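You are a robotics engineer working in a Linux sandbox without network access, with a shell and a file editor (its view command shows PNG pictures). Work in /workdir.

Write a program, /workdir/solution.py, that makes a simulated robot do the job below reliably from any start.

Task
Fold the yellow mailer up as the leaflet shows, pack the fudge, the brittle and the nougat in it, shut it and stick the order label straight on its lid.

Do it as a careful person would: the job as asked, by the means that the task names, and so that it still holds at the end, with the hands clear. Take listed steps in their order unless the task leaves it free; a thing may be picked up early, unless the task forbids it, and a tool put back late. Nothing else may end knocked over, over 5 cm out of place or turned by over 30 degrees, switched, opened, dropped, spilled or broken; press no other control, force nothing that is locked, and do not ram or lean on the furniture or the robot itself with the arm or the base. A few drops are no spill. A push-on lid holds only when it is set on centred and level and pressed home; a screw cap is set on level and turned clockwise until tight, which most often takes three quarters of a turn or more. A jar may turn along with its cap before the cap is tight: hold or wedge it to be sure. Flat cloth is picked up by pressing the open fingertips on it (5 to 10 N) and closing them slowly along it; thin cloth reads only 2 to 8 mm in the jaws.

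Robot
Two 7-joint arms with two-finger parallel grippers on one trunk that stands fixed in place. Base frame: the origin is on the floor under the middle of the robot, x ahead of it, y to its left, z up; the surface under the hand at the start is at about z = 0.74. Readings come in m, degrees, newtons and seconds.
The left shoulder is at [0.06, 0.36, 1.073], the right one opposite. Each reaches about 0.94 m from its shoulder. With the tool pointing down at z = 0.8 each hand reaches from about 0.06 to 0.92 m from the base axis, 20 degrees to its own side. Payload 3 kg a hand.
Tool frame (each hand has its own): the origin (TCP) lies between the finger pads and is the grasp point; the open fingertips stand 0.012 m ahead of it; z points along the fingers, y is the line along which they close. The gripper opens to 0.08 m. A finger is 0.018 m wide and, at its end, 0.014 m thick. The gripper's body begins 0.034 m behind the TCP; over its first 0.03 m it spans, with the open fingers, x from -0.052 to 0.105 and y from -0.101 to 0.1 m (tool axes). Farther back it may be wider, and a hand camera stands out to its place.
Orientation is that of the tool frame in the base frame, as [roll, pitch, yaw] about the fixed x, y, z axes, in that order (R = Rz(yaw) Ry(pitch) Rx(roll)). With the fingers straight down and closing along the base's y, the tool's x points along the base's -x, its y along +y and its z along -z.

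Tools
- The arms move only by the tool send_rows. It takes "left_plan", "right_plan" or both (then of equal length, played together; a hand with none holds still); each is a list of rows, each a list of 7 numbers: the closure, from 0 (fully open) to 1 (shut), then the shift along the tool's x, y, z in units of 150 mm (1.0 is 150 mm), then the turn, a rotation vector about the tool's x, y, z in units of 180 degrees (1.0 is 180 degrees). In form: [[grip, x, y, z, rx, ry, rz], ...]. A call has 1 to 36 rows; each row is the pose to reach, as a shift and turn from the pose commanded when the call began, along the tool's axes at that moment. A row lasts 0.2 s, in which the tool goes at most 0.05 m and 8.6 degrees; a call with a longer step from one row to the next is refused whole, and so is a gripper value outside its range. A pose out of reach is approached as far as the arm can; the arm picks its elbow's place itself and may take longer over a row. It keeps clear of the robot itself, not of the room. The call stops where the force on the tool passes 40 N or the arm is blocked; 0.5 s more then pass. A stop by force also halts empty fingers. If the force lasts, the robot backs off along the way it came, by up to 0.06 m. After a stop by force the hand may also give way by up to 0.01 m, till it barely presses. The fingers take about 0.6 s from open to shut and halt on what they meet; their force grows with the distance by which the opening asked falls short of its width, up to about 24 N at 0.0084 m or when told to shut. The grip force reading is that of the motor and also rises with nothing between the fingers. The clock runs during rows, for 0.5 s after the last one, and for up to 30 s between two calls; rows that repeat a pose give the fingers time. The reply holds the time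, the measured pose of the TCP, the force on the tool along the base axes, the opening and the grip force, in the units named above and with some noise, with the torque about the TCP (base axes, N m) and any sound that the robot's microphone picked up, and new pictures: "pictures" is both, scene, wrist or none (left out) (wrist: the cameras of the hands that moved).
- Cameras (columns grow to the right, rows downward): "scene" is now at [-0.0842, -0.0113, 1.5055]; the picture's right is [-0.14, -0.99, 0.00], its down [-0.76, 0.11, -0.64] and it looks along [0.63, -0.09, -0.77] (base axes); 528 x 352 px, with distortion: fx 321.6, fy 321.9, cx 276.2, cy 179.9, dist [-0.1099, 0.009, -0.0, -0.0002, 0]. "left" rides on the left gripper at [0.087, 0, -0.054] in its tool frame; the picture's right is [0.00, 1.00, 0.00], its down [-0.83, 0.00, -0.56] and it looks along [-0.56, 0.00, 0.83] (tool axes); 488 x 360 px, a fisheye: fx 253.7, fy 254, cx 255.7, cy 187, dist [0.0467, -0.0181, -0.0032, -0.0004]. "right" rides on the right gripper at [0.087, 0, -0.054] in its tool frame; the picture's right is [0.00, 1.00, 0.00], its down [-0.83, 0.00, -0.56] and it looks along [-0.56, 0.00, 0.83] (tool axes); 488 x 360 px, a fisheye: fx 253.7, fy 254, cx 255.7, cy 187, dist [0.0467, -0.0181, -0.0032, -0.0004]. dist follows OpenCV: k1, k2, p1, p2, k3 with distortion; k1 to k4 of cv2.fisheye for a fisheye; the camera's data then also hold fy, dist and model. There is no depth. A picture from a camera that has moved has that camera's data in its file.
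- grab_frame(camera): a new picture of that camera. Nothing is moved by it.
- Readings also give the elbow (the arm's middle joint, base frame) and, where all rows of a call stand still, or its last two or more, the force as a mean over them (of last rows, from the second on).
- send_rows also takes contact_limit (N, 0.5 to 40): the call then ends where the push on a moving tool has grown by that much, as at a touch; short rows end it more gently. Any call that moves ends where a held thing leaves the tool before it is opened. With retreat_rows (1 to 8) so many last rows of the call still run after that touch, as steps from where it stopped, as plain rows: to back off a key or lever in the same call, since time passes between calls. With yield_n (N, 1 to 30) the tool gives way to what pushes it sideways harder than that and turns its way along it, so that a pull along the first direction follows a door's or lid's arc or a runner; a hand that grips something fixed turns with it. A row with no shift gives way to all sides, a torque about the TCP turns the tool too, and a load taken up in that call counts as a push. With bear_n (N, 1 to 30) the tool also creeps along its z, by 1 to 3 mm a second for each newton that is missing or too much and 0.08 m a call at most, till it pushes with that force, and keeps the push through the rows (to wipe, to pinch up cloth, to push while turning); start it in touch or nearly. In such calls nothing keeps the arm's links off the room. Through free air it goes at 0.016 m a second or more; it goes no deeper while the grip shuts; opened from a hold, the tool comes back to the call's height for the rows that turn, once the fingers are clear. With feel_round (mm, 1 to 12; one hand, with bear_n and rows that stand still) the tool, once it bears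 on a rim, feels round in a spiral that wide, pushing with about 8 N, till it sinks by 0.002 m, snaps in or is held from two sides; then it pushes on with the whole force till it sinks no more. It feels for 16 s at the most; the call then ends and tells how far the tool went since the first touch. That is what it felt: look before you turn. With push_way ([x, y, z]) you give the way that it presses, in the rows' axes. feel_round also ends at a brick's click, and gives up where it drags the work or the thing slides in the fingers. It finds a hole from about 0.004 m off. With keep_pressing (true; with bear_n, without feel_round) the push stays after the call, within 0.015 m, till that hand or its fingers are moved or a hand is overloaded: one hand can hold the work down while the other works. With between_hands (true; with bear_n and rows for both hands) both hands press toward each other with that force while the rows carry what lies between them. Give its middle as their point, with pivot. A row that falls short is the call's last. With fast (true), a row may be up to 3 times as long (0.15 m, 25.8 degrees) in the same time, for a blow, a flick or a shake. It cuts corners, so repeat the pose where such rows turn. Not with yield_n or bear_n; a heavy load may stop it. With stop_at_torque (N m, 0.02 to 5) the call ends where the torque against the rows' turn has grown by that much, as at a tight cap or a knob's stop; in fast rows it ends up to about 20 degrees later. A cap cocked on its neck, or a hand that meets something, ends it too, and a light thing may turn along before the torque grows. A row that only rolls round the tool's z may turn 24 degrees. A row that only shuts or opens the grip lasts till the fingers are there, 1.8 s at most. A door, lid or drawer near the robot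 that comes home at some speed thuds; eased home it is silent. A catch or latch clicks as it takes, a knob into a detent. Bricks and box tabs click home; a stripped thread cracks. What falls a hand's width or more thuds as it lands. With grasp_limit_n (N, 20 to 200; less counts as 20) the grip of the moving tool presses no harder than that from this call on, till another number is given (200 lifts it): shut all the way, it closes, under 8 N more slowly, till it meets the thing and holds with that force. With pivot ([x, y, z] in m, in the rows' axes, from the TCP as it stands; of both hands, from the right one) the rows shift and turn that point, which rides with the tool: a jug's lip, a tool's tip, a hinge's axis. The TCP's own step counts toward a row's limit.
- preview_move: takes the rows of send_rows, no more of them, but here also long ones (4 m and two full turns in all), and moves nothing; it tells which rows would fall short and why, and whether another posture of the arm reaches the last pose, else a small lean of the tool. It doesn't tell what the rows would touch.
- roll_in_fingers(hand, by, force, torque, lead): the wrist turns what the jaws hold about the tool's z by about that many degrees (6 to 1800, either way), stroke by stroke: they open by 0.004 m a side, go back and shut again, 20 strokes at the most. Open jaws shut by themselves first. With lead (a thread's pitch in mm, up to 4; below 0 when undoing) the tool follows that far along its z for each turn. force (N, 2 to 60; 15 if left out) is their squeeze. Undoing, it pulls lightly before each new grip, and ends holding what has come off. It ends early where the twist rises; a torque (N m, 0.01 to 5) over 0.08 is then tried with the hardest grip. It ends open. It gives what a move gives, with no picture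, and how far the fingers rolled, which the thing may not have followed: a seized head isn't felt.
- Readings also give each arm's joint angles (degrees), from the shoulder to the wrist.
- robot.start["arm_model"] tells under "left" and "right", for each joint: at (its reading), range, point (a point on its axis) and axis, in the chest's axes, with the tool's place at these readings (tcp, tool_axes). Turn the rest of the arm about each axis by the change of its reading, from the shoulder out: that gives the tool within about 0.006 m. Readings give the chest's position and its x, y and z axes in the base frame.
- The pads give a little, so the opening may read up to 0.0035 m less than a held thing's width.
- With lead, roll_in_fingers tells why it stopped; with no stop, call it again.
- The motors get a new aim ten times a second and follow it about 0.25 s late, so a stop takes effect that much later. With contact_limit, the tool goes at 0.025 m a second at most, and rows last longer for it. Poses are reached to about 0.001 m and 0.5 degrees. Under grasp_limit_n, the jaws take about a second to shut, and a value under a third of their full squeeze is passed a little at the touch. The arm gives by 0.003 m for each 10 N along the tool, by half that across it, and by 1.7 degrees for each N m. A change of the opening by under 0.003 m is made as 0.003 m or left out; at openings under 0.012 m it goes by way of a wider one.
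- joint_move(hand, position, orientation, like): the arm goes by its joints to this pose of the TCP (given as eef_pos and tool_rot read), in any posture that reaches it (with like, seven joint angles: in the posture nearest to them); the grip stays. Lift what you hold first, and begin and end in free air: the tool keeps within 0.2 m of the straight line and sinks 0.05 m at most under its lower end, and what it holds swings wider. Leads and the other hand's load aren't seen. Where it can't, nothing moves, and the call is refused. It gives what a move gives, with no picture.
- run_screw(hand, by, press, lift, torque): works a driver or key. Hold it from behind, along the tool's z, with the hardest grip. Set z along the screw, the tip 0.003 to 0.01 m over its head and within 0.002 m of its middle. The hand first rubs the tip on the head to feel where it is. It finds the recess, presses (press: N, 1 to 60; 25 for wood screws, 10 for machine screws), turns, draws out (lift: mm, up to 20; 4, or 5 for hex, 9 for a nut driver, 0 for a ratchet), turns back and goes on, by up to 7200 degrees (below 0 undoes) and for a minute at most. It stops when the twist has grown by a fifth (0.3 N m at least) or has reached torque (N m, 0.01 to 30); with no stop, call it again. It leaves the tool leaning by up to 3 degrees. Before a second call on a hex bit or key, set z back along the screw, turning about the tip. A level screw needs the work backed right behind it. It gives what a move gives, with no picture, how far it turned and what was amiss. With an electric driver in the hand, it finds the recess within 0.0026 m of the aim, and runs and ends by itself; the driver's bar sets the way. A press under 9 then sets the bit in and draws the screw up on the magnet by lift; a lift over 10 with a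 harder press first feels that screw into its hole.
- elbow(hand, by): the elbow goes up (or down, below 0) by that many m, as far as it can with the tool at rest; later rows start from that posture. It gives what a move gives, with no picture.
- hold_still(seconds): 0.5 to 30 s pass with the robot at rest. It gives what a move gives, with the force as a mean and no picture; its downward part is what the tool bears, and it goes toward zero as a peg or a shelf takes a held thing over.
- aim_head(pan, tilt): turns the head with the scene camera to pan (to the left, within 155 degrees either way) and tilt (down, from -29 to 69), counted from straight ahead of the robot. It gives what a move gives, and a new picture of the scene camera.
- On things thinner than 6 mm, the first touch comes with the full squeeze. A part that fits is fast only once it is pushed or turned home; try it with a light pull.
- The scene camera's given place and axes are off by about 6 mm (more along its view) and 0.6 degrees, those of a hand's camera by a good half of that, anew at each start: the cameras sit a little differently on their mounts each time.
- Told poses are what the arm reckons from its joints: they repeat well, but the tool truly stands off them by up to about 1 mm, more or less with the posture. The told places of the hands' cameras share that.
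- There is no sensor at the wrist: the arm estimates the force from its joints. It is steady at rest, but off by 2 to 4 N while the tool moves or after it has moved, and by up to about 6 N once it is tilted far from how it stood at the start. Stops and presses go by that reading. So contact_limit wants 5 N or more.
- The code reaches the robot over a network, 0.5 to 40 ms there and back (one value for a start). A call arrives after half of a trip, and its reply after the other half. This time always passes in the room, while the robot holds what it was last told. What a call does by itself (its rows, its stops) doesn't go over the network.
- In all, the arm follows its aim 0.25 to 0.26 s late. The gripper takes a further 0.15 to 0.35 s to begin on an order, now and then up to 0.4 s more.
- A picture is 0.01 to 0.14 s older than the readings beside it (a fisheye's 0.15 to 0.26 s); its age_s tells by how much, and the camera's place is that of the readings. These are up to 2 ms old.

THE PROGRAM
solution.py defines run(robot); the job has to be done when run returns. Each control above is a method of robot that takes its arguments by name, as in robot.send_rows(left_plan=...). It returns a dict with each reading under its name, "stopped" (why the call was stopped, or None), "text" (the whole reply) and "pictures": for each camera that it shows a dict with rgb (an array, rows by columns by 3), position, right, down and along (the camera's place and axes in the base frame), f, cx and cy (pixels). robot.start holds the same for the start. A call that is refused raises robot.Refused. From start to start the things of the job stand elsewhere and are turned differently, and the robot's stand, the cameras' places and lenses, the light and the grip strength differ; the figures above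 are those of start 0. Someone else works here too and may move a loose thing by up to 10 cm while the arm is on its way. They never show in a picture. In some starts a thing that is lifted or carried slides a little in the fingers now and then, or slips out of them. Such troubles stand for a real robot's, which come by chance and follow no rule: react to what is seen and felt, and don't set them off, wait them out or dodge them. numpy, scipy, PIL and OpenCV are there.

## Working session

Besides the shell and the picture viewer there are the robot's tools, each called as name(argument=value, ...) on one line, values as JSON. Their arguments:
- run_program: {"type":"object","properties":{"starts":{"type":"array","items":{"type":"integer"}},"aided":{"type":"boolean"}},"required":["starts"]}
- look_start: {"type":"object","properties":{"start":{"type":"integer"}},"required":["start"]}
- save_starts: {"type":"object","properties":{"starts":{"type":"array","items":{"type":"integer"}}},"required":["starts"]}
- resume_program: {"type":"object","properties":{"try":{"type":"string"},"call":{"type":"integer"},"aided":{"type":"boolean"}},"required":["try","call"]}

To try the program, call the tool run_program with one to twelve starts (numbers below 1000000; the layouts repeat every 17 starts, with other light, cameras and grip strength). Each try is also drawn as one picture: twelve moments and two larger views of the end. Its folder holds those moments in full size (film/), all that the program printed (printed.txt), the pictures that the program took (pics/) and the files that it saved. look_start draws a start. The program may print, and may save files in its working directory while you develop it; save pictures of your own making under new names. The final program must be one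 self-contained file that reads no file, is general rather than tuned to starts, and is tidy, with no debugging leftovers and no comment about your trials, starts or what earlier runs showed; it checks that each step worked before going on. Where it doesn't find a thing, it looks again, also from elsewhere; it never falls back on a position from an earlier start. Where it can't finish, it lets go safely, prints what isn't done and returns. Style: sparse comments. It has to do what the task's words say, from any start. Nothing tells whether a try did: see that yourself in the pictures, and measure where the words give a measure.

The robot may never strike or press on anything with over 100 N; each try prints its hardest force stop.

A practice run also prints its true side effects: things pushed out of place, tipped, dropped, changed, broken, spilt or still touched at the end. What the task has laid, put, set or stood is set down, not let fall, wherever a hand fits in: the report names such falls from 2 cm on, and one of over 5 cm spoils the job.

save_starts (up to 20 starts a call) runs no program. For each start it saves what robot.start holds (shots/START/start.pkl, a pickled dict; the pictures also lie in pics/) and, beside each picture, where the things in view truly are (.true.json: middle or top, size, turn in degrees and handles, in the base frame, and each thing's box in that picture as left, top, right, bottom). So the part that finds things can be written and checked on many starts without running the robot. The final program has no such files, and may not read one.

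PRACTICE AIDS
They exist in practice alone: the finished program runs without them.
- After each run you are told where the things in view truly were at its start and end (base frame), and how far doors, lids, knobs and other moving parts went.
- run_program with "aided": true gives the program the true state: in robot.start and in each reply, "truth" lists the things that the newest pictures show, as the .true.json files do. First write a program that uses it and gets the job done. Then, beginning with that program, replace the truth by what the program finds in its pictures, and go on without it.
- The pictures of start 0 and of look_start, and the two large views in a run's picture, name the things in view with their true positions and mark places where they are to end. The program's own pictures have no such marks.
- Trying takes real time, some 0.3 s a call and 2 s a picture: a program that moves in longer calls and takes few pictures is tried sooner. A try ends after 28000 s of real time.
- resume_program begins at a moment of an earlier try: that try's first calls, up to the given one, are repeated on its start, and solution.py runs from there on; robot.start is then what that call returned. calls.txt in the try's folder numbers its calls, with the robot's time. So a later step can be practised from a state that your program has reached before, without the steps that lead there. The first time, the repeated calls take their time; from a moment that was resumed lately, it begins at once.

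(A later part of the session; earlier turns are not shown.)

run_program(starts=[100,101,102,103,104,105,106,107,108,109,110,111], aided=false)

```text
start 100: the program ran to its end; ended at 815 s after 579 calls; force stops 3, the hardest at 40 N; side effects: none; picture: runs/075_start100/film.png
truly, at the start (base frame, m): yellow mailer middle [0.508, -0.095, 0.741], turned 21.0 degrees; fudge middle [0.407, 0.266, 0.748], turned -147.0 degrees; yellow mailer inside top [0.506, -0.091, 0.743], turned 21.0 degrees; brittle middle [0.647, 0.191, 0.748], turned -97.0 degrees; nougat middle [0.67, 0.103, 0.748], turned -178.0 degrees; order label middle [0.586, -0.423, 0.815], turned -99.0 degrees; label feeder middle [0.629, -0.43, 0.777], turned -99.0 degrees; yellow mailer front wall middle [0.54, -0.177, 0.741], turned to 0.0 degrees (shut 90.0, open 0.0); yellow mailer right front ear middle [0.653, -0.132, 0.741], turned to -0.0 degrees (shut 90.0, open 0.0); yellow mailer left front ear middle [0.427, -0.221, 0.741], turned to -0.0 degrees (shut 90.0, open 0.0); yellow mailer tuck flap middle [0.413, 0.146, 0.741], turned to -0.0 degrees (shut 90.0, open 0.0); yellow mailer right lid wing middle [0.545, 0.109, 0.741], turned to 0.0 degrees (shut 90.0, open 0.0); yellow mailer right outer wall middle [0.627, -0.048, 0.741], turned to -0.0 degrees (shut 90.0, open 0.0); yellow mailer right wall top middle [0.658, -0.036, 0.741], turned to 0.0 degrees (shut 90.0, open 0.0); yellow mailer lid middle [0.444, 0.068, 0.741], turned to -0.0 degrees (shut 90.0, open 0.0); yellow mailer left outer wall middle [0.389, -0.142, 0.741], turned to -0.0 degrees (shut 90.0, open 0.0)
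truly, at the end (base frame, m): yellow mailer middle [0.539, 0.008, 0.741], turned -87.0 degrees; fudge middle [0.536, -0.033, 0.751], turned -177.0 degrees; yellow mailer inside top [0.543, 0.008, 0.743], turned -87.0 degrees; brittle middle [0.528, 0.17, 0.748], turned 1.0 degrees; nougat middle [0.539, 0.46, 0.748], turned -179.0 degrees; order label middle [0.586, -0.423, 0.815], turned -99.0 degrees; label feeder middle [0.629, -0.43, 0.777], turned -99.0 degrees; yellow mailer left lid wing middle [0.598, 0.12, 0.859], turned to 0.0 degrees (shut 90.0, open 0.0)
truly, parts that move: yellow mailer front wall turns from 90 (shut) to 0 (open) degrees: 0 at the start, 0 to 155.7 on the way, 90 at the end; yellow mailer right front ear turns from 90 (shut) to 0 (open) degrees: -0 at the start, -61.4 to 143.8 on the way, 89.5 at the end; yellow mailer left front ear turns from 90 (shut) to 0 (open) degrees: -0 at the start, -61.4 to 145.7 on the way, 89.5 at the end; yellow mailer tuck flap turns from 90 (shut) to 0 (open) degrees: -0 at the start, -1.3 to 5 on the way, -1.2 at the end; yellow mailer right lid wing turns from 90 (shut) to 0 (open) degrees: 0 at the start, -1 to 1.3 on the way, -0.9 at the end; yellow mailer right outer wall turns from 90 (shut) to 0 (open) degrees: -0 at the start, -0 to 90.5 on the way, 89.5 at the end; yellow mailer right wall top turns from 90 (shut) to 0 (open) degrees: 0 at the start, 0 to 98 on the way, 91.3 at the end; yellow mailer lid turns from 90 (shut) to 0 (open) degrees: -0 at the start, -17.7 to 21.1 on the way, -3.8 at the end
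Trying again at 640 s: missed the grip
Trying again at 685 s: missed the grip
Trying again at 718 s: stopped in row 2 (left hand): the force on the tool passed its limit at 40 N
Trying again at 750 s: stopped in row 2 (left hand): the force on the tool passed its limit at 40 N
Trying again at 782 s: stopped in row 2 (left hand): the force on the tool changed by as much as was asked
Not done (the brittle keeps slipping away): pack the sweets, shut the mailer, stick the label on

start 101: the program ran to its end; ended at 1016 s after 698 calls; force stops 3, the hardest at 40 N; side effects: none; picture: runs/075_start101/film.png
truly, at the start (base frame, m): yellow mailer middle [0.526, -0.075, 0.741], turned -32.0 degrees; fudge middle [0.608, 0.235, 0.748], turned 21.0 degrees; yellow mailer inside top [0.528, -0.071, 0.743], turned -32.0 degrees; brittle middle [0.72, 0.244, 0.748], turned 122.0 degrees; nougat middle [0.488, 0.343, 0.748], turned -16.0 degrees; order label middle [0.619, -0.331, 0.815], turned -86.0 degrees; yellow mailer left lid wing middle [0.528, 0.133, 0.741], turned to 0.0 degrees (shut 90.0, open 0.0); yellow mailer right front ear middle [0.582, -0.213, 0.741], turned to -0.0 degrees (shut 90.0, open 0.0); yellow mailer front wall middle [0.479, -0.149, 0.741], turned to 0.0 degrees (shut 90.0, open 0.0); label feeder middle [0.662, -0.328, 0.777], turned -86.0 degrees; yellow mailer left back ear middle [0.47, 0.064, 0.741], turned to 0.0 degrees (shut 90.0, open 0.0); yellow mailer right outer wall middle [0.634, -0.142, 0.741], turned to -0.0 degrees (shut 90.0, open 0.0); yellow mailer right wall top middle [0.662, -0.16, 0.741], turned to 0.0 degrees (shut 90.0, open 0.0); yellow mailer right inner wall middle [0.69, -0.177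, 0.741], turned to 0.0 degrees (shut 90.0, open 0.0); yellow mailer tuck flap middle [0.663, 0.145, 0.741], turned to -0.0 degrees (shut 90.0, open 0.0); yellow mailer lid middle [0.619, 0.074, 0.741], turned to -0.0 degrees (shut 90.0, open 0.0)
truly, at the end (base frame, m): order label middle [0.548, 0.016, 0.8], turned -88.0 degrees; label feeder middle [0.662, -0.328, 0.777], turned -86.0 degrees; yellow mailer left wall top middle [0.542, 0.136, 0.8], turned to 91.7 degrees (shut 90.0, open 0.0)
truly, parts that move: yellow mailer left lid wing turns from 90 (shut) to 0 (open) degrees: 0 at the start, 0 to 157.2 on the way, 90.9 at the end; yellow mailer right front ear turns from 90 (shut) to 0 (open) degrees: -0 at the start, -55.6 to 146.3 on the way, 89.5 at the end; yellow mailer front wall turns from 90 (shut) to 0 (open) degrees: 0 at the start, 0 to 154 on the way, 89.4 at the end; yellow mailer left back ear turns from 90 (shut) to 0 (open) degrees: 0 at the start, -41.3 to 135.2 on the way, 89.5 at the end; yellow mailer right outer wall turns from 90 (shut) to 0 (open) degrees: -0 at the start, -0 to 90.5 on the way, 89.5 at the end; yellow mailer right wall top turns from 90 (shut) to 0 (open) degrees: 0 at the start, 0 to 88.9 on the way, 86.7 at the end; yellow mailer right inner wall turns from 90 (shut) to 0 (open) degrees: 0 at the start, 0 to 111.6 on the way, 92.5 at the end; yellow mailer tuck flap turns from 90 (shut) to 0 (open) degrees: -0 at the start, -1.3 to 109.5 on the way, 88 at the end

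start 102: the program ran to its end; ended at 950 s after 637 calls; force stops 2, the hardest at 40 N; side effects: none; picture: runs/075_start102/film.png
truly, at the start (base frame, m): yellow mailer middle [0.667, -0.172, 0.741], turned 67.0 degrees; fudge middle [0.442, 0.135, 0.748], turned 175.0 degrees; yellow mailer inside top [0.663, -0.17, 0.743], turned 67.0 degrees; brittle middle [0.559, 0.17, 0.748], turned 162.0 degrees; nougat middle [0.637, 0.235, 0.748], turned 87.0 degrees; order label middle [0.476, -0.45, 0.815], turned -90.0 degrees; yellow mailer left lid wing middle [0.461, -0.202, 0.741], turned to 0.0 degrees (shut 90.0, open 0.0); yellow mailer left back ear middle [0.539, -0.249, 0.741], turned to 0.0 degrees (shut 90.0, open 0.0); yellow mailer right lid wing middle [0.547, -0.002, 0.741], turned to 0.0 degrees (shut 90.0, open 0.0); yellow mailer lid middle [0.505, -0.103, 0.741], turned to -0.0 degrees (shut 90.0, open 0.0); yellow mailer back wall middle [0.585, -0.137, 0.741], turned to -0.0 degrees (shut 90.0, open 0.0); yellow mailer left outer wall middle [0.616, -0.289, 0.741], turned to -0.0 degrees (shut 90.0, open 0.0); yellow mailer left wall top middle [0.603, -0.32, 0.741], turned to 0.0 degrees (shut 90.0, open 0.0); yellow mailer left inner wall middle [0.59, -0.349, 0.741], turned to 0.0 degrees (shut 90.0, open 0.0); yellow mailer right back ear middle [0.634, -0.026, 0.741], turned to 0.0 degrees (shut 90.0, open 0.0); label feeder middle [0.519, -0.45, 0.777], turned -90.0 degrees
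truly, at the end (base frame, m): order label middle [0.571, 0.002, 0.8], turned -85.0 degrees; label feeder middle [0.519, -0.45, 0.777], turned -90.0 degrees
truly, parts that move: yellow mailer left lid wing turns from 90 (shut) to 0 (open) degrees: 0 at the start, 0 to 157.6 on the way, 90.4 at the end; yellow mailer left back ear turns from 90 (shut) to 0 (open) degrees: 0 at the start, -38.6 to 135.7 on the way, 89.5 at the end; yellow mailer right lid wing turns from 90 (shut) to 0 (open) degrees: 0 at the start, 0 to 157.2 on the way, 90.4 at the end; yellow mailer lid turns from 90 (shut) to 0 (open) degrees: -0 at the start, -28.6 to 91.5 on the way, 91.5 at the end; yellow mailer back wall turns from 90 (shut) to 0 (open) degrees: -0 at the start, -0 to 150.6 on the way, 90.8 at the end; yellow mailer left outer wall turns from 90 (shut) to 0 (open) degrees: -0 at the start, -0 to 90.4 on the way, 89.5 at the end; yellow mailer left wall top turns from 90 (shut) to 0 (open) degrees: 0 at the start, -0.1 to 98.3 on the way, 91.4 at the end; yellow mailer left inner wall turns from 90 (shut) to 0 (open) degrees: 0 at the start, 0 to 107.8 on the way, 87.9 at the end

start 103: the program ran to its end; ended at 1032 s after 678 calls; force stops 7, the hardest at 40 N; side effects: none; picture: runs/075_start103/film.png
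truly, at the start (base frame, m): yellow mailer middle [0.448, 0.045, 0.741], turned -98.0 degrees; fudge middle [0.524, 0.356, 0.748], turned -118.0 degrees; yellow mailer inside top [0.452, 0.044, 0.743], turned -98.0 degrees; brittle middle [0.658, 0.246, 0.748], turned -119.0 degrees; nougat middle [0.367, 0.327, 0.748], turned 128.0 degrees; order label middle [0.411, -0.335, 0.815], turned -90.0 degrees; yellow mailer right outer wall middle [0.431, -0.082, 0.741], turned to -0.0 degrees (shut 90.0, open 0.0); yellow mailer right front ear middle [0.346, -0.064, 0.741], turned to -0.0 degrees (shut 90.0, open 0.0); yellow mailer right wall top middle [0.427, -0.115, 0.741], turned to 0.0 degrees (shut 90.0, open 0.0); yellow mailer front wall middle [0.361, 0.057, 0.741], turned to 0.0 degrees (shut 90.0, open 0.0); yellow mailer right inner wall middle [0.423, -0.147, 0.741], turned to 0.0 degrees (shut 90.0, open 0.0); yellow mailer right back ear middle [0.519, -0.087, 0.741], turned to 0.0 degrees (shut 90.0, open 0.0); yellow mailer back wall middle [0.536, 0.033, 0.741], turned to -0.0 degrees (shut 90.0, open 0.0); yellow mailer left inner wall middle [0.474, 0.236, 0.741], turned to 0.0 degrees (shut 90.0, open 0.0); yellow mailer left wall top middle [0.47, 0.204, 0.741], turned to 0.0 degrees (shut 90.0, open 0.0); yellow mailer right lid wing middle [0.609, -0.087, 0.741], turned to 0.0 degrees (shut 90.0, open 0.0)
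truly, at the end (base frame, m): order label middle [0.569, 0.002, 0.8], turned -90.0 degrees; label feeder middle [0.454, -0.335, 0.777], turned -90.0 degrees
truly, parts that move: yellow mailer right outer wall turns from 90 (shut) to 0 (open) degrees: -0 at the start, -0 to 90.5 on the way, 89.5 at the end; yellow mailer right front ear turns from 90 (shut) to 0 (open) degrees: -0 at the start, -55.2 to 145.1 on the way, 89.5 at the end; yellow mailer right wall top turns from 90 (shut) to 0 (open) degrees: 0 at the start, -0.1 to 93.3 on the way, 88.8 at the end; yellow mailer front wall turns from 90 (shut) to 0 (open) degrees: 0 at the start, 0 to 153.7 on the way, 89.4 at the end; yellow mailer right inner wall turns from 90 (shut) to 0 (open) degrees: 0 at the start, 0 to 110.1 on the way, 90.5 at the end; yellow mailer right back ear turns from 90 (shut) to 0 (open) degrees: 0 at the start, -45.9 to 129 on the way, 89.5 at the end; yellow mailer back wall turns from 90 (shut) to 0 (open) degrees: -0 at the start, -0 to 152.5 on the way, 90.8 at the end; yellow mailer left inner wall turns from 90 (shut) to 0 (open) degrees: 0 at the start, 0 to 108.4 on the way, 90.4 at the end
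Trying again at 104 s: stopped in row 8 (left hand): the force on the tool passed its limit at 40 N

start 104: the program ran to its end; ended at 1070 s after 710 calls; force stops 8, the hardest at 40 N; side effects: none; picture: runs/075_start104/film.png
truly, at the start (base frame, m): yellow mailer middle [0.526, -0.197, 0.741], turned -86.0 degrees; fudge middle [0.398, 0.11, 0.748], turned -161.0 degrees; yellow mailer inside top [0.53, -0.197, 0.743], turned -86.0 degrees; brittle middle [0.562, 0.176, 0.748], turned 29.0 degrees; nougat middle [0.71, 0.135, 0.748], turned -116.0 degrees; order label middle [0.62, -0.479, 0.815], turned -62.0 degrees; yellow mailer front wall middle [0.438, -0.203, 0.741], turned to 0.0 degrees (shut 90.0, open 0.0); yellow mailer right front ear middle [0.448, -0.324, 0.741], turned to -0.0 degrees (shut 90.0, open 0.0); yellow mailer right outer wall middle [0.535, -0.325, 0.741], turned to -0.0 degrees (shut 90.0, open 0.0); yellow mailer right wall top middle [0.537, -0.357, 0.741], turned to 0.0 degrees (shut 90.0, open 0.0); yellow mailer left inner wall middle [0.512, -0.004, 0.741], turned to 0.0 degrees (shut 90.0, open 0.0); yellow mailer left front ear middle [0.431, -0.082, 0.741], turned to -0.0 degrees (shut 90.0, open 0.0); yellow mailer back wall middle [0.615, -0.191, 0.741], turned to -0.0 degrees (shut 90.0, open 0.0); yellow mailer right inner wall middle [0.54, -0.39, 0.741], turned to 0.0 degrees (shut 90.0, open 0.0); leaflet middle [0.913, 0.283, 0.873], turned -96.0 degrees; yellow mailer right back ear middle [0.622, -0.312, 0.741], turned to 0.0 degrees (shut 90.0, open 0.0)
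truly, at the end (base frame, m): order label middle [0.546, -0.062, 0.8], turned -90.0 degrees; label feeder middle [0.658, -0.459, 0.777], turned -62.0 degrees; yellow mailer right wall top middle [0.548, -0.13, 0.8], turned to 90.6 degrees (shut 90.0, open 0.0)
truly, parts that move: yellow mailer front wall turns from 90 (shut) to 0 (open) degrees: 0 at the start, 0 to 154.9 on the way, 89.4 at the end; yellow mailer right front ear turns from 90 (shut) to 0 (open) degrees: -0 at the start, -58.7 to 145 on the way, 89.5 at the end; yellow mailer right outer wall turns from 90 (shut) to 0 (open) degrees: -0 at the start, -0 to 90.5 on the way, 89.5 at the end; yellow mailer right wall top turns from 90 (shut) to 0 (open) degrees: 0 at the start, 0 to 94.7 on the way, 90.6 at the end; yellow mailer left inner wall turns from 90 (shut) to 0 (open) degrees: 0 at the start, 0 to 112.8 on the way, 88.9 at the end; yellow mailer left front ear turns from 90 (shut) to 0 (open) degrees: -0 at the start, -58.7 to 143.5 on the way, 89.5 at the end; yellow mailer back wall turns from 90 (shut) to 0 (open) degrees: -0 at the start, -0 to 151.5 on the way, 90.8 at the end; yellow mailer right inner wall turns from 90 (shut) to 0 (open) degrees: 0 at the start, 0 to 111.4 on the way, 88.7 at the end
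Trying again at 131 s: stopped in row 4 (right hand): the force on the tool passed its limit at 40 N
Trying again at 688 s: missed the grip

start 105: the program ran to its end; ended at 971 s after 658 calls; force stops 4, the hardest at 40 N; side effects: none; picture: runs/075_start105/film.png
truly, at the start (base frame, m): yellow mailer middle [0.605, 0.025, 0.741], turned -128.0 degrees; fudge middle [0.521, 0.269, 0.748], turned 133.0 degrees; yellow mailer inside top [0.608, 0.023, 0.743], turned -128.0 degrees; brittle middle [0.753, 0.375, 0.748], turned 63.0 degrees; nougat middle [0.67, 0.332, 0.748], turned 104.0 degrees; order label middle [0.496, -0.343, 0.815], turned -90.0 degrees; yellow mailer right lid wing middle [0.679, -0.169, 0.741], turned to 0.0 degrees (shut 90.0, open 0.0); yellow mailer right back ear middle [0.6, -0.124, 0.741], turned to 0.0 degrees (shut 90.0, open 0.0); yellow mailer lid middle [0.744, -0.082, 0.741], turned to -0.0 degrees (shut 90.0, open 0.0); yellow mailer back wall middle [0.675, -0.029, 0.741], turned to -0.0 degrees (shut 90.0, open 0.0); yellow mailer tuck flap middle [0.81, -0.133, 0.741], turned to -0.0 degrees (shut 90.0, open 0.0); yellow mailer right outer wall middle [0.527, -0.076, 0.741], turned to -0.0 degrees (shut 90.0, open 0.0); label feeder middle [0.539, -0.343, 0.777], turned -90.0 degrees; yellow mailer right wall top middle [0.507, -0.102, 0.741], turned to 0.0 degrees (shut 90.0, open 0.0); yellow mailer right inner wall middle [0.487, -0.128, 0.741], turned to 0.0 degrees (shut 90.0, open 0.0); yellow mailer left lid wing middle [0.811, 0.003, 0.741], turned to 0.0 degrees (shut 90.0, open 0.0)
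truly, at the end (base frame, m): order label middle [0.563, 0.01, 0.8], turned -97.0 degrees; label feeder middle [0.539, -0.343, 0.777], turned -90.0 degrees; yellow mailer left wall top middle [0.563, 0.134, 0.8], turned to 91.1 degrees (shut 90.0, open 0.0)
truly, parts that move: yellow mailer right lid wing turns from 90 (shut) to 0 (open) degrees: 0 at the start, -0.3 to 158 on the way, 90.9 at the end; yellow mailer right back ear turns from 90 (shut) to 0 (open) degrees: 0 at the start, -41 to 128.1 on the way, 89.5 at the end; yellow mailer lid turns from 90 (shut) to 0 (open) degrees: -0 at the start, -28 to 91.5 on the way, 91.5 at the end; yellow mailer back wall turns from 90 (shut) to 0 (open) degrees: -0 at the start, -0 to 151.2 on the way, 90.8 at the end; yellow mailer tuck flap turns from 90 (shut) to 0 (open) degrees: -0 at the start, -1.4 to 109.9 on the way, 88 at the end; yellow mailer right outer wall turns from 90 (shut) to 0 (open) degrees: -0 at the start, -0 to 90.5 on the way, 89.5 at the end; yellow mailer right wall top turns from 90 (shut) to 0 (open) degrees: 0 at the start, -0.1 to 89.5 on the way, 87 at the end; yellow mailer right inner wall turns from 90 (shut) to 0 (open) degrees: 0 at the start, 0 to 112.7 on the way, 92.3 at the end

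start 106: the program ran to its end; ended at 965 s after 648 calls; force stops 6, the hardest at 40 N; side effects: none; picture: runs/075_start106/film.png
truly, at the start (base frame, m): yellow mailer middle [0.574, 0.106, 0.741], turned -108.0 degrees; fudge middle [0.719, 0.424, 0.748], turned 169.0 degrees; yellow mailer inside top [0.578, 0.104, 0.743], turned -108.0 degrees; brittle middle [0.425, 0.297, 0.748], turned -116.0 degrees; nougat middle [0.564, 0.4, 0.748], turned 142.0 degrees; order label middle [0.695, -0.242, 0.815], turned -107.0 degrees; yellow mailer left front ear middle [0.529, 0.248, 0.741], turned to -0.0 degrees (shut 90.0, open 0.0); yellow mailer right front ear middle [0.454, 0.018, 0.741], turned to -0.0 degrees (shut 90.0, open 0.0); yellow mailer right inner wall middle [0.514, -0.078, 0.741], turned to 0.0 degrees (shut 90.0, open 0.0); yellow mailer right wall top middle [0.524, -0.047, 0.741], turned to 0.0 degrees (shut 90.0, open 0.0); yellow mailer right outer wall middle [0.534, -0.016, 0.741], turned to -0.0 degrees (shut 90.0, open 0.0); yellow mailer left wall top middle [0.624, 0.259, 0.741], turned to 0.0 degrees (shut 90.0, open 0.0); yellow mailer front wall middle [0.49, 0.133, 0.741], turned to 0.0 degrees (shut 90.0, open 0.0); yellow mailer left outer wall middle [0.614, 0.227, 0.741], turned to -0.0 degrees (shut 90.0, open 0.0); yellow mailer left inner wall middle [0.634, 0.289, 0.741], turned to 0.0 degrees (shut 90.0, open 0.0); yellow mailer right back ear middle [0.619, -0.037, 0.741], turned to 0.0 degrees (shut 90.0, open 0.0)
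truly, at the end (base frame, m): order label middle [0.554, 0.029, 0.8], turned -89.0 degrees; yellow mailer left wall top middle [0.545, 0.149, 0.8], turned to 91.8 degrees (shut 90.0, open 0.0); yellow mailer left outer wall middle [0.545, 0.152, 0.771], turned to 89.5 degrees (shut 90.0, open 0.0); yellow mailer left inner wall middle [0.545, 0.145, 0.771], turned to 87.5 degrees (shut 90.0, open 0.0); yellow mailer left lid wing middle [0.546, 0.14, 0.776], turned to 91.6 degrees (shut 90.0, open 0.0)
truly, parts that move: yellow mailer left front ear turns from 90 (shut) to 0 (open) degrees: -0 at the start, -60.8 to 145.5 on the way, 89.5 at the end; yellow mailer right front ear turns from 90 (shut) to 0 (open) degrees: -0 at the start, -60.8 to 145.3 on the way, 89.5 at the end; yellow mailer right inner wall turns from 90 (shut) to 0 (open) degrees: 0 at the start, 0 to 108.9 on the way, 90.6 at the end; yellow mailer right wall top turns from 90 (shut) to 0 (open) degrees: 0 at the start, -0.2 to 95.3 on the way, 88.7 at the end; yellow mailer right outer wall turns from 90 (shut) to 0 (open) degrees: -0 at the start, -0 to 90.5 on the way, 89.5 at the end; yellow mailer left wall top turns from 90 (shut) to 0 (open) degrees: 0 at the start, 0 to 98.5 on the way, 91.8 at the end; yellow mailer front wall turns from 90 (shut) to 0 (open) degrees: 0 at the start, 0 to 155.5 on the way, 89.4 at the end; yellow mailer left outer wall turns from 90 (shut) to 0 (open) degrees: -0 at the start, -0 to 90.4 on the way, 89.5 at the end

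start 107: the program ran to its end; ended at 1015 s after 694 calls; force stops 2, the hardest at 40 N; side effects: none; picture: runs/075_start107/film.png
truly, at the start (base frame, m): yellow mailer middle [0.553, -0.051, 0.741], turned -121.0 degrees; fudge middle [0.465, 0.278, 0.748], turned 128.0 degrees; yellow mailer inside top [0.556, -0.054, 0.743], turned -121.0 degrees; brittle middle [0.669, 0.244, 0.748], turned 178.0 degrees; nougat middle [0.722, 0.14, 0.748], turned -38.0 degrees; order label middle [0.581, -0.374, 0.815], turned -67.0 degrees; label feeder middle [0.621, -0.358, 0.777], turned -67.0 degrees; yellow mailer right lid wing middle [0.647, -0.236, 0.741], turned to 0.0 degrees (shut 90.0, open 0.0); yellow mailer right back ear middle [0.564, -0.2, 0.741], turned to 0.0 degrees (shut 90.0, open 0.0); yellow mailer right inner wall middle [0.452, -0.216, 0.741], turned to 0.0 degrees (shut 90.0, open 0.0); yellow mailer right wall top middle [0.469, -0.189, 0.741], turned to 0.0 degrees (shut 90.0, open 0.0); yellow mailer right outer wall middle [0.486, -0.161, 0.741], turned to -0.0 degrees (shut 90.0, open 0.0); yellow mailer lid middle [0.703, -0.143, 0.741], turned to -0.0 degrees (shut 90.0, open 0.0); yellow mailer back wall middle [0.628, -0.098, 0.741], turned to -0.0 degrees (shut 90.0, open 0.0); yellow mailer tuck flap middle [0.774, -0.186, 0.741], turned to -0.0 degrees (shut 90.0, open 0.0); yellow mailer right front ear middle [0.415, -0.11, 0.741], turned to -0.0 degrees (shut 90.0, open 0.0)
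truly, at the end (base frame, m): order label middle [0.556, 0.017, 0.8], turned -88.0 degrees; label feeder middle [0.621, -0.358, 0.777], turned -67.0 degrees; yellow mailer left wall top middle [0.55, 0.139, 0.8], turned to 91.0 degrees (shut 90.0, open 0.0)
truly, parts that move: yellow mailer right lid wing turns from 90 (shut) to 0 (open) degrees: 0 at the start, -0.2 to 154.7 on the way, 89.5 at the end; yellow mailer right back ear turns from 90 (shut) to 0 (open) degrees: 0 at the start, -38.3 to 127.7 on the way, 89.5 at the end; yellow mailer right inner wall turns from 90 (shut) to 0 (open) degrees: 0 at the start, 0 to 109.9 on the way, 90.3 at the end; yellow mailer right wall top turns from 90 (shut) to 0 (open) degrees: 0 at the start, -0.2 to 97.9 on the way, 89 at the end; yellow mailer right outer wall turns from 90 (shut) to 0 (open) degrees: -0 at the start, -0 to 90.5 on the way, 89.5 at the end; yellow mailer lid turns from 90 (shut) to 0 (open) degrees: -0 at the start, -28 to 91.5 on the way, 91.5 at the end; yellow mailer back wall turns from 90 (shut) to 0 (open) degrees: -0 at the start, -0 to 150.5 on the way, 90.8 at the end; yellow mailer tuck flap turns from 90 (shut) to 0 (open) degrees: -0 at the start, -1.4 to 112.1 on the way, 88 at the end
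Trying again at 170 s: stopped in row 8 (right hand): the force on the tool passed its limit at 40 N

start 108: the program ran to its end; ended at 973 s after 654 calls; force stops 2, the hardest at 40 N; side effects: none; picture: runs/075_start108/film.png
truly, at the start (base frame, m): yellow mailer middle [0.479, -0.021, 0.741], turned -76.0 degrees; fudge middle [0.636, 0.37, 0.748], turned 168.0 degrees; yellow mailer inside top [0.483, -0.02, 0.743], turned -76.0 degrees; brittle middle [0.42, 0.389, 0.748], turned 137.0 degrees; nougat middle [0.687, 0.223, 0.748], turned -11.0 degrees; order label middle [0.699, -0.276, 0.815], turned -83.0 degrees; label feeder middle [0.742, -0.271, 0.777], turned -83.0 degrees; yellow mailer right lid wing middle [0.677, -0.084, 0.741], turned to 0.0 degrees (shut 90.0, open 0.0); yellow mailer right back ear middle [0.593, -0.118, 0.741], turned to 0.0 degrees (shut 90.0, open 0.0); yellow mailer left inner wall middle [0.432, 0.166, 0.741], turned to 0.0 degrees (shut 90.0, open 0.0); yellow mailer lid middle [0.649, 0.021, 0.741], turned to -0.0 degrees (shut 90.0, open 0.0); yellow mailer left wall top middle [0.44, 0.135, 0.741], turned to 0.0 degrees (shut 90.0, open 0.0); yellow mailer right wall top middle [0.518, -0.177, 0.741], turned to 0.0 degrees (shut 90.0, open 0.0); yellow mailer right outer wall middle [0.51, -0.146, 0.741], turned to -0.0 degrees (shut 90.0, open 0.0); yellow mailer right inner wall middle [0.526, -0.209, 0.741], turned to 0.0 degrees (shut 90.0, open 0.0); yellow mailer back wall middle [0.565, 0.0, 0.741], turned to -0.0 degrees (shut 90.0, open 0.0)
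truly, at the end (base frame, m): order label middle [0.555, 0.014, 0.8], turned -92.0 degrees; yellow mailer left wall top middle [0.558, 0.133, 0.8], turned to 91.0 degrees (shut 90.0, open 0.0)
truly, parts that move: yellow mailer right lid wing turns from 90 (shut) to 0 (open) degrees: 0 at the start, -0.1 to 157.6 on the way, 90.6 at the end; yellow mailer right back ear turns from 90 (shut) to 0 (open) degrees: 0 at the start, -44.2 to 127.1 on the way, 89.5 at the end; yellow mailer left inner wall turns from 90 (shut) to 0 (open) degrees: 0 at the start, 0 to 108.9 on the way, 88.3 at the end; yellow mailer lid turns from 90 (shut) to 0 (open) degrees: -0 at the start, -27.4 to 91.5 on the way, 91.5 at the end; yellow mailer left wall top turns from 90 (shut) to 0 (open) degrees: 0 at the start, -0.1 to 98.7 on the way, 91 at the end; yellow mailer right wall top turns from 90 (shut) to 0 (open) degrees: 0 at the start, 0 to 89.9 on the way, 87.7 at the end; yellow mailer right outer wall turns from 90 (shut) to 0 (open) degrees: -0 at the start, -0 to 90.5 on the way, 89.5 at the end; yellow mailer right inner wall turns from 90 (shut) to 0 (open) degrees: 0 at the start, 0 to 111.7 on the way, 91.6 at the end

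start 109: the program ran to its end; ended at 1046 s after 695 calls; force stops 3, the hardest at 40 N; side effects: none; picture: runs/075_start109/film.png
truly, at the start (base frame, m): yellow mailer middle [0.574, -0.169, 0.741], turned 21.0 degrees; fudge middle [0.637, 0.288, 0.748], turned 57.0 degrees; yellow mailer inside top [0.572, -0.165, 0.743], turned 21.0 degrees; brittle middle [0.532, 0.251, 0.748], turned -60.0 degrees; nougat middle [0.494, 0.144, 0.748], turned 41.0 degrees; order label middle [0.634, -0.478, 0.815], turned -111.0 degrees; yellow mailer front wall middle [0.606, -0.251, 0.741], turned to 0.0 degrees (shut 90.0, open 0.0); yellow mailer left front ear middle [0.493, -0.294, 0.741], turned to -0.0 degrees (shut 90.0, open 0.0); yellow mailer left outer wall middle [0.455, -0.215, 0.741], turned to -0.0 degrees (shut 90.0, open 0.0); yellow mailer left wall top middle [0.424, -0.227, 0.741], turned to -0.0 degrees (shut 90.0, open 0.0); yellow mailer right front ear middle [0.718, -0.206, 0.741], turned to -0.0 degrees (shut 90.0, open 0.0); yellow mailer back wall middle [0.542, -0.086, 0.741], turned to -0.0 degrees (shut 90.0, open 0.0); yellow mailer left inner wall middle [0.394, -0.239, 0.741], turned to -0.0 degrees (shut 90.0, open 0.0); yellow mailer left back ear middle [0.429, -0.131, 0.741], turned to 0.0 degrees (shut 90.0, open 0.0); yellow mailer right outer wall middle [0.693, -0.122, 0.741], turned to -0.0 degrees (shut 90.0, open 0.0); leaflet middle [0.914, 0.211, 0.873], turned -105.0 degrees
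truly, at the end (base frame, m): order label middle [0.571, -0.056, 0.8], turned -89.0 degrees; label feeder middle [0.674, -0.494, 0.777], turned -111.0 degrees
truly, parts that move: yellow mailer front wall turns from 90 (shut) to 0 (open) degrees: 0 at the start, 0 to 156.1 on the way, 89.4 at the end; yellow mailer left front ear turns from 90 (shut) to 0 (open) degrees: -0 at the start, -61.5 to 145.4 on the way, 89.5 at the end; yellow mailer left outer wall turns from 90 (shut) to 0 (open) degrees: -0 at the start, -0 to 90.4 on the way, 89.5 at the end; yellow mailer left wall top turns from 90 (shut) to 0 (open) degrees: -0 at the start, -0.1 to 99.3 on the way, 91.4 at the end; yellow mailer right front ear turns from 90 (shut) to 0 (open) degrees: -0 at the start, -62.6 to 143.4 on the way, 89.5 at the end; yellow mailer back wall turns from 90 (shut) to 0 (open) degrees: -0 at the start, -0 to 150.1 on the way, 90.8 at the end; yellow mailer left inner wall turns from 90 (shut) to 0 (open) degrees: -0 at the start, -0 to 109 on the way, 87.9 at the end; yellow mailer left back ear turns from 90 (shut) to 0 (open) degrees: 0 at the start, -36.6 to 136.5 on the way, 89.5 at the end
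Trying again at 77 s: missed the grip
Trying again at 354 s: out of reach

start 110: the program ran to its end; ended at 1045 s after 682 calls; force stops 0; side effects: none; picture: runs/075_start110/film.png
truly, at the start (base frame, m): yellow mailer middle [0.556, 0.114, 0.741], turned 174.0 degrees; fudge middle [0.411, 0.294, 0.748], turned 172.0 degrees; yellow mailer inside top [0.556, 0.11, 0.743], turned 174.0 degrees; brittle middle [0.407, 0.403, 0.748], turned -26.0 degrees; nougat middle [0.603, 0.367, 0.748], turned -37.0 degrees; order label middle [0.624, -0.232, 0.815], turned -113.0 degrees; yellow mailer right lid wing middle [0.429, -0.05, 0.741], turned to 0.0 degrees (shut 90.0, open 0.0); yellow mailer lid middle [0.537, -0.061, 0.741], turned to -0.0 degrees (shut 90.0, open 0.0); yellow mailer back wall middle [0.546, 0.025, 0.741], turned to -0.0 degrees (shut 90.0, open 0.0); yellow mailer right back ear middle [0.426, 0.04, 0.741], turned to 0.0 degrees (shut 90.0, open 0.0); yellow mailer tuck flap middle [0.528, -0.144, 0.741], turned to -0.0 degrees (shut 90.0, open 0.0); yellow mailer left lid wing middle [0.645, -0.074, 0.741], turned to 0.0 degrees (shut 90.0, open 0.0); yellow mailer right outer wall middle [0.429, 0.127, 0.741], turned to -0.0 degrees (shut 90.0, open 0.0); yellow mailer left back ear middle [0.667, 0.014, 0.741], turned to 0.0 degrees (shut 90.0, open 0.0); yellow mailer right wall top middle [0.396, 0.131, 0.741], turned to 0.0 degrees (shut 90.0, open 0.0); yellow mailer right inner wall middle [0.364, 0.134, 0.741], turned to 0.0 degrees (shut 90.0, open 0.0)
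truly, at the end (base frame, m): order label middle [0.53, 0.072, 0.8], turned -84.0 degrees; yellow mailer left wall top middle [0.516, 0.19, 0.801], turned to 90.0 degrees (shut 90.0, open 0.0); yellow mailer left outer wall middle [0.516, 0.194, 0.771], turned to 89.5 degrees (shut 90.0, open 0.0); yellow mailer left inner wall middle [0.517, 0.186, 0.772], turned to 89.3 degrees (shut 90.0, open 0.0); yellow mailer left lid wing middle [0.518, 0.182, 0.776], turned to 90.7 degrees (shut 90.0, open 0.0); label feeder middle [0.664, -0.249, 0.777], turned -113.0 degrees
truly, parts that move: yellow mailer right lid wing turns from 90 (shut) to 0 (open) degrees: 0 at the start, -1.4 to 157.8 on the way, 90.9 at the end; yellow mailer lid turns from 90 (shut) to 0 (open) degrees: -0 at the start, -28.3 to 91.5 on the way, 91.5 at the end; yellow mailer back wall turns from 90 (shut) to 0 (open) degrees: -0 at the start, -0 to 152.9 on the way, 90.8 at the end; yellow mailer right back ear turns from 90 (shut) to 0 (open) degrees: 0 at the start, -47.4 to 126 on the way, 89.5 at the end; yellow mailer tuck flap turns from 90 (shut) to 0 (open) degrees: -0 at the start, -1.5 to 110.2 on the way, 88 at the end; yellow mailer left lid wing turns from 90 (shut) to 0 (open) degrees: 0 at the start, 0 to 157.3 on the way, 90.7 at the end; yellow mailer right outer wall turns from 90 (shut) to 0 (open) degrees: -0 at the start, -0 to 90.5 on the way, 89.5 at the end; yellow mailer left back ear turns from 90 (shut) to 0 (open) degrees: 0 at the start, -47.4 to 133.1 on the way, 89.5 at the end
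Trying again at 41 s: missed the grip

start 111: the program ran to its end; ended at 836 s after 606 calls; force stops 1, the hardest at 40 N; side effects: none; picture: runs/075_start111/film.png
truly, at the start (base frame, m): yellow mailer middle [0.629, -0.001, 0.741], turned -172.0 degrees; fudge middle [0.499, 0.239, 0.748], turned 129.0 degrees; yellow mailer inside top [0.629, -0.005, 0.743], turned -172.0 degrees; brittle middle [0.656, 0.316, 0.748], turned -70.0 degrees; nougat middle [0.496, 0.387, 0.748], turned 102.0 degrees; order label middle [0.46, -0.359, 0.815], turned -112.0 degrees; yellow mailer right lid wing middle [0.547, -0.192, 0.741], turned to 0.0 degrees (shut 90.0, open 0.0); yellow mailer right back ear middle [0.522, -0.105, 0.741], turned to 0.0 degrees (shut 90.0, open 0.0); yellow mailer lid middle [0.654, -0.175, 0.741], turned to -0.0 degrees (shut 90.0, open 0.0); label feeder middle [0.5, -0.376, 0.777], turned -112.0 degrees; yellow mailer tuck flap middle [0.666, -0.257, 0.741], turned to -0.0 degrees (shut 90.0, open 0.0); yellow mailer back wall middle [0.642, -0.089, 0.741], turned to -0.0 degrees (shut 90.0, open 0.0); yellow mailer right outer wall middle [0.502, -0.02, 0.741], turned to -0.0 degrees (shut 90.0, open 0.0); yellow mailer right wall top middle [0.469, -0.025, 0.741], turned to 0.0 degrees (shut 90.0, open 0.0); yellow mailer right inner wall middle [0.437, -0.029, 0.741], turned to 0.0 degrees (shut 90.0, open 0.0); yellow mailer left lid wing middle [0.762, -0.16, 0.741], turned to 0.0 degrees (shut 90.0, open 0.0)
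truly, at the end (base frame, m): yellow mailer middle [0.556, 0.037, 0.741], turned -88.0 degrees; fudge middle [0.553, -0.008, 0.751], turned -178.0 degrees; yellow mailer inside top [0.56, 0.037, 0.743], turned -88.0 degrees; brittle middle [0.55, 0.079, 0.751], turned 2.0 degrees; nougat middle [0.542, 0.212, 0.748], turned -178.0 degrees; order label middle [0.46, -0.359, 0.815], turned -112.0 degrees; label feeder middle [0.5, -0.376, 0.777], turned -112.0 degrees; yellow mailer left lid wing middle [0.616, 0.148, 0.859], turned to -0.2 degrees (shut 90.0, open 0.0); yellow mailer left wall top middle [0.553, 0.132, 0.8], turned to 91.6 degrees (shut 90.0, open 0.0)
truly, parts that move: yellow mailer right lid wing turns from 90 (shut) to 0 (open) degrees: 0 at the start, -0.1 to 0 on the way, -0.1 at the end; yellow mailer right back ear turns from 90 (shut) to 0 (open) degrees: 0 at the start, -47 to 129.4 on the way, 89.5 at the end; yellow mailer lid turns from 90 (shut) to 0 (open) degrees: -0 at the start, -17 to 25.5 on the way, -2.5 at the end; yellow mailer tuck flap turns from 90 (shut) to 0 (open) degrees: -0 at the start, -1.5 to 5 on the way, -1.4 at the end; yellow mailer back wall turns from 90 (shut) to 0 (open) degrees: -0 at the start, -0 to 152.8 on the way, 89.4 at the end; yellow mailer right outer wall turns from 90 (shut) to 0 (open) degrees: -0 at the start, -0 to 90.5 on the way, 89.5 at the end; yellow mailer right wall top turns from 90 (shut) to 0 (open) degrees: 0 at the start, -0.1 to 97.9 on the way, 90.3 at the end; yellow mailer right inner wall turns from 90 (shut) to 0 (open) degrees: 0 at the start, 0 to 107.1 on the way, 89 at the end
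Trying again at 418 s: missed the grip
Trying again at 661 s: missed the grip
Trying again at 696 s: stopped in row 4 (left hand): the force on the tool changed by as much as was asked
Trying again at 731 s: stopped in row 4 (left hand): the force on the tool changed by as much as was asked
Trying again at 766 s: stopped in row 4 (left hand): the force on the tool changed by as much as was asked
Trying again at 799 s: stopped in row 4 (left hand): the force on the tool changed by as much as was asked
Not done (the nougat keeps slipping away): pack the sweets, shut the mailer, stick the label on
```

```bash
cd /workdir; for s in 100 111; do d=runs/075_start$s; ls $d; ls $d/pics | grep png | tail -42 | tr '\n' ' '; echo; tail -135 $d/calls.txt | awk '{printf "%s:%s:%s ",$1,$2,substr($4,1,4)}'; echo; done
```

```text
calls.txt
film
film.png
pics
printed.txt
solution.py
467_right.png 471_left.png 476_scene.png 477_left.png 478_right.png 480_scene.png 481_left.png 486_left.png 504_scene.png 505_left.png 506_right.png 510_left.png 515_scene.png 516_left.png 517_right.png 519_scene.png 520_left.png 526_left.png 535_scene.png 536_left.png 537_right.png 541_left.png 546_scene.png 547_left.png 548_right.png 550_scene.png 551_left.png 557_left.png 566_scene.png 567_left.png 568_right.png 572_left.png 577_scene.png 578_left.png 579_right.png 581_scene.png 582_left.png 588_left.png 598_scene.png 599_left.png 600_right.png 604_left.png 
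445:661.3:grab 446:662.6:hold 447:662.7:grab 448:662.8:grab 449:664.4:send 450:667.5:send 451:669.5:send 452:670.6:hold 453:670.6:grab 454:672.0:send 455:673.3:send 456:675.2:send 457:676.2:send 458:676.9:send 459:680.4:send 460:681.6:send 461:683.1:send 462:684.6:hold 463:689.1:send 464:690.0:send 465:691.0:join 466:692.1:send 467:693.6:send 468:696.6:join 469:697.6:hold 470:697.6:grab 471:697.7:grab 472:697.8:grab 473:701.0:send 474:702.1:send 475:703.1:hold 476:703.2:grab 477:704.2:send 478:705.1:send 479:706.0:send 480:707.1:hold 481:707.1:grab 482:707.2:grab 483:707.3:grab 484:708.6:hold 485:708.6:grab 486:708.7:grab 487:711.1:send 488:712.2:send 489:713.8:join 490:715.1:send 491:716.2:hold 492:716.2:grab 493:717.7:send 494:721.6:send 495:722.5:send 496:723.5:join 497:724.6:send 498:725.5:send 499:728.4:join 500:729.4:hold 501:729.5:grab 502:729.5:grab 503:729.6:grab 504:732.8:send 505:733.9:send 506:735.0:hold 507:735.0:grab 508:736.0:send 509:736.9:send 510:737.9:send 511:738.9:hold 512:738.9:grab 513:739.0:grab 514:739.1:grab 515:740.4:hold 516:740.5:grab 517:740.5:grab 518:742.9:send 519:744.0:send 520:745.6:join 521:747.7:send 522:748.7:hold 523:748.7:grab 524:750.2:send 525:754.1:send 526:755.1:send 527:756.0:join 528:757.1:send 529:758.0:send 530:760.9:join 531:761.9:hold 532:762.0:grab 533:762.1:grab 534:762.1:grab 535:764.6:send 536:765.7:send 537:766.8:hold 538:766.8:grab 539:767.8:send 540:768.7:send 541:769.6:send 542:770.7:hold 543:770.7:grab 544:770.8:grab 545:770.9:grab 546:772.2:hold 547:772.2:grab 548:772.3:grab 549:773.9:send 550:775.1:send 551:776.7:join 552:778.0:send 553:779.0:hold 554:779.1:grab 555:780.9:send 556:781.9:send 557:785.8:send 558:786.7:send 559:787.6:join 560:789.0:send 561:789.9:send 562:792.8:join 563:793.8:hold 564:793.8:grab 565:793.9:grab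 566:794.0:grab 567:797.2:send 568:798.3:send 569:799.4:hold 570:799.4:grab 571:803.9:send 572:804.9:send 573:805.8:send 574:806.7:send 575:807.5:join 576:808.4:send 577:809.9:send 578:812.8:join 579:815.1:send 
calls.txt
film
film.png
pics
printed.txt
solution.py
497_right.png 501_left.png 506_scene.png 507_left.png 508_right.png 510_scene.png 511_left.png 517_left.png 528_scene.png 529_left.png 530_right.png 534_left.png 539_scene.png 540_left.png 541_right.png 543_scene.png 544_left.png 550_left.png 561_scene.png 562_left.png 563_right.png 567_left.png 572_scene.png 573_left.png 574_right.png 576_scene.png 577_left.png 583_left.png 593_scene.png 594_left.png 595_right.png 599_left.png 604_scene.png 605_left.png 606_right.png 608_scene.png 609_left.png 614_left.png 625_scene.png 626_left.png 627_right.png 631_left.png 
472:683.6:grab 473:683.7:grab 474:683.8:grab 475:685.1:hold 476:685.2:grab 477:685.2:grab 478:687.7:send 479:689.0:send 480:690.2:join 481:692.3:send 482:693.3:hold 483:693.4:grab 484:694.7:send 485:696.1:send 486:700.1:send 487:701.0:send 488:702.0:send 489:702.8:join 490:704.9:send 491:706.3:send 492:709.2:join 493:710.2:hold 494:710.2:grab 495:710.3:grab 496:710.4:grab 497:713.6:send 498:715.5:send 499:716.5:hold 500:716.5:grab 501:717.5:send 502:718.5:send 503:719.4:send 504:720.4:hold 505:720.5:grab 506:720.5:grab 507:720.6:grab 508:721.9:hold 509:721.9:grab 510:722.0:grab 511:723.7:send 512:724.9:send 513:726.0:join 514:727.4:send 515:728.4:hold 516:728.4:grab 517:729.8:send 518:731.2:send 519:735.1:send 520:736.1:send 521:737.0:send 522:737.8:join 523:739.2:send 524:740.1:send 525:743.0:join 526:744.0:hold 527:744.0:grab 528:744.1:grab 529:744.2:grab 530:747.4:send 531:749.3:send 532:750.3:hold 533:750.3:grab 534:751.3:send 535:752.3:send 536:753.2:send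 537:754.2:hold 538:754.3:grab 539:754.3:grab 540:754.4:grab 541:755.8:hold 542:755.8:grab 543:755.9:grab 544:757.7:send 545:759.0:send 546:760.4:join 547:761.8:send 548:762.8:hold 549:762.8:grab 550:764.3:send 551:765.8:send 552:769.8:send 553:770.7:send 554:771.5:join 555:772.8:send 556:774.3:send 557:777.1:join 558:778.2:hold 559:778.2:grab 560:778.3:grab 561:778.4:grab 562:781.6:send 563:782.7:send 564:783.7:hold 565:783.8:grab 566:784.8:send 567:785.7:send 568:786.6:send 569:787.6:hold 570:787.7:grab 571:787.8:grab 572:787.9:grab 573:789.2:hold 574:789.2:grab 575:789.3:grab 576:791.7:send 577:792.8:send 578:794.9:send 579:795.9:hold 580:796.0:grab 581:797.8:send 582:799.3:send 583:803.3:send 584:804.2:send 585:805.1:send 586:806.0:join 587:808.1:send 588:809.8:send 589:812.6:join 590:813.6:hold 591:813.7:grab 592:813.8:grab 593:813.8:grab 594:817.0:send 595:818.2:send 596:819.2:hold 597:819.2:grab 598:823.8:send 599:824.7:send 600:825.7:send 601:826.6:send 602:827.4:join 603:828.4:send 604:830.5:send 605:833.3:join 606:836.4:send 
```

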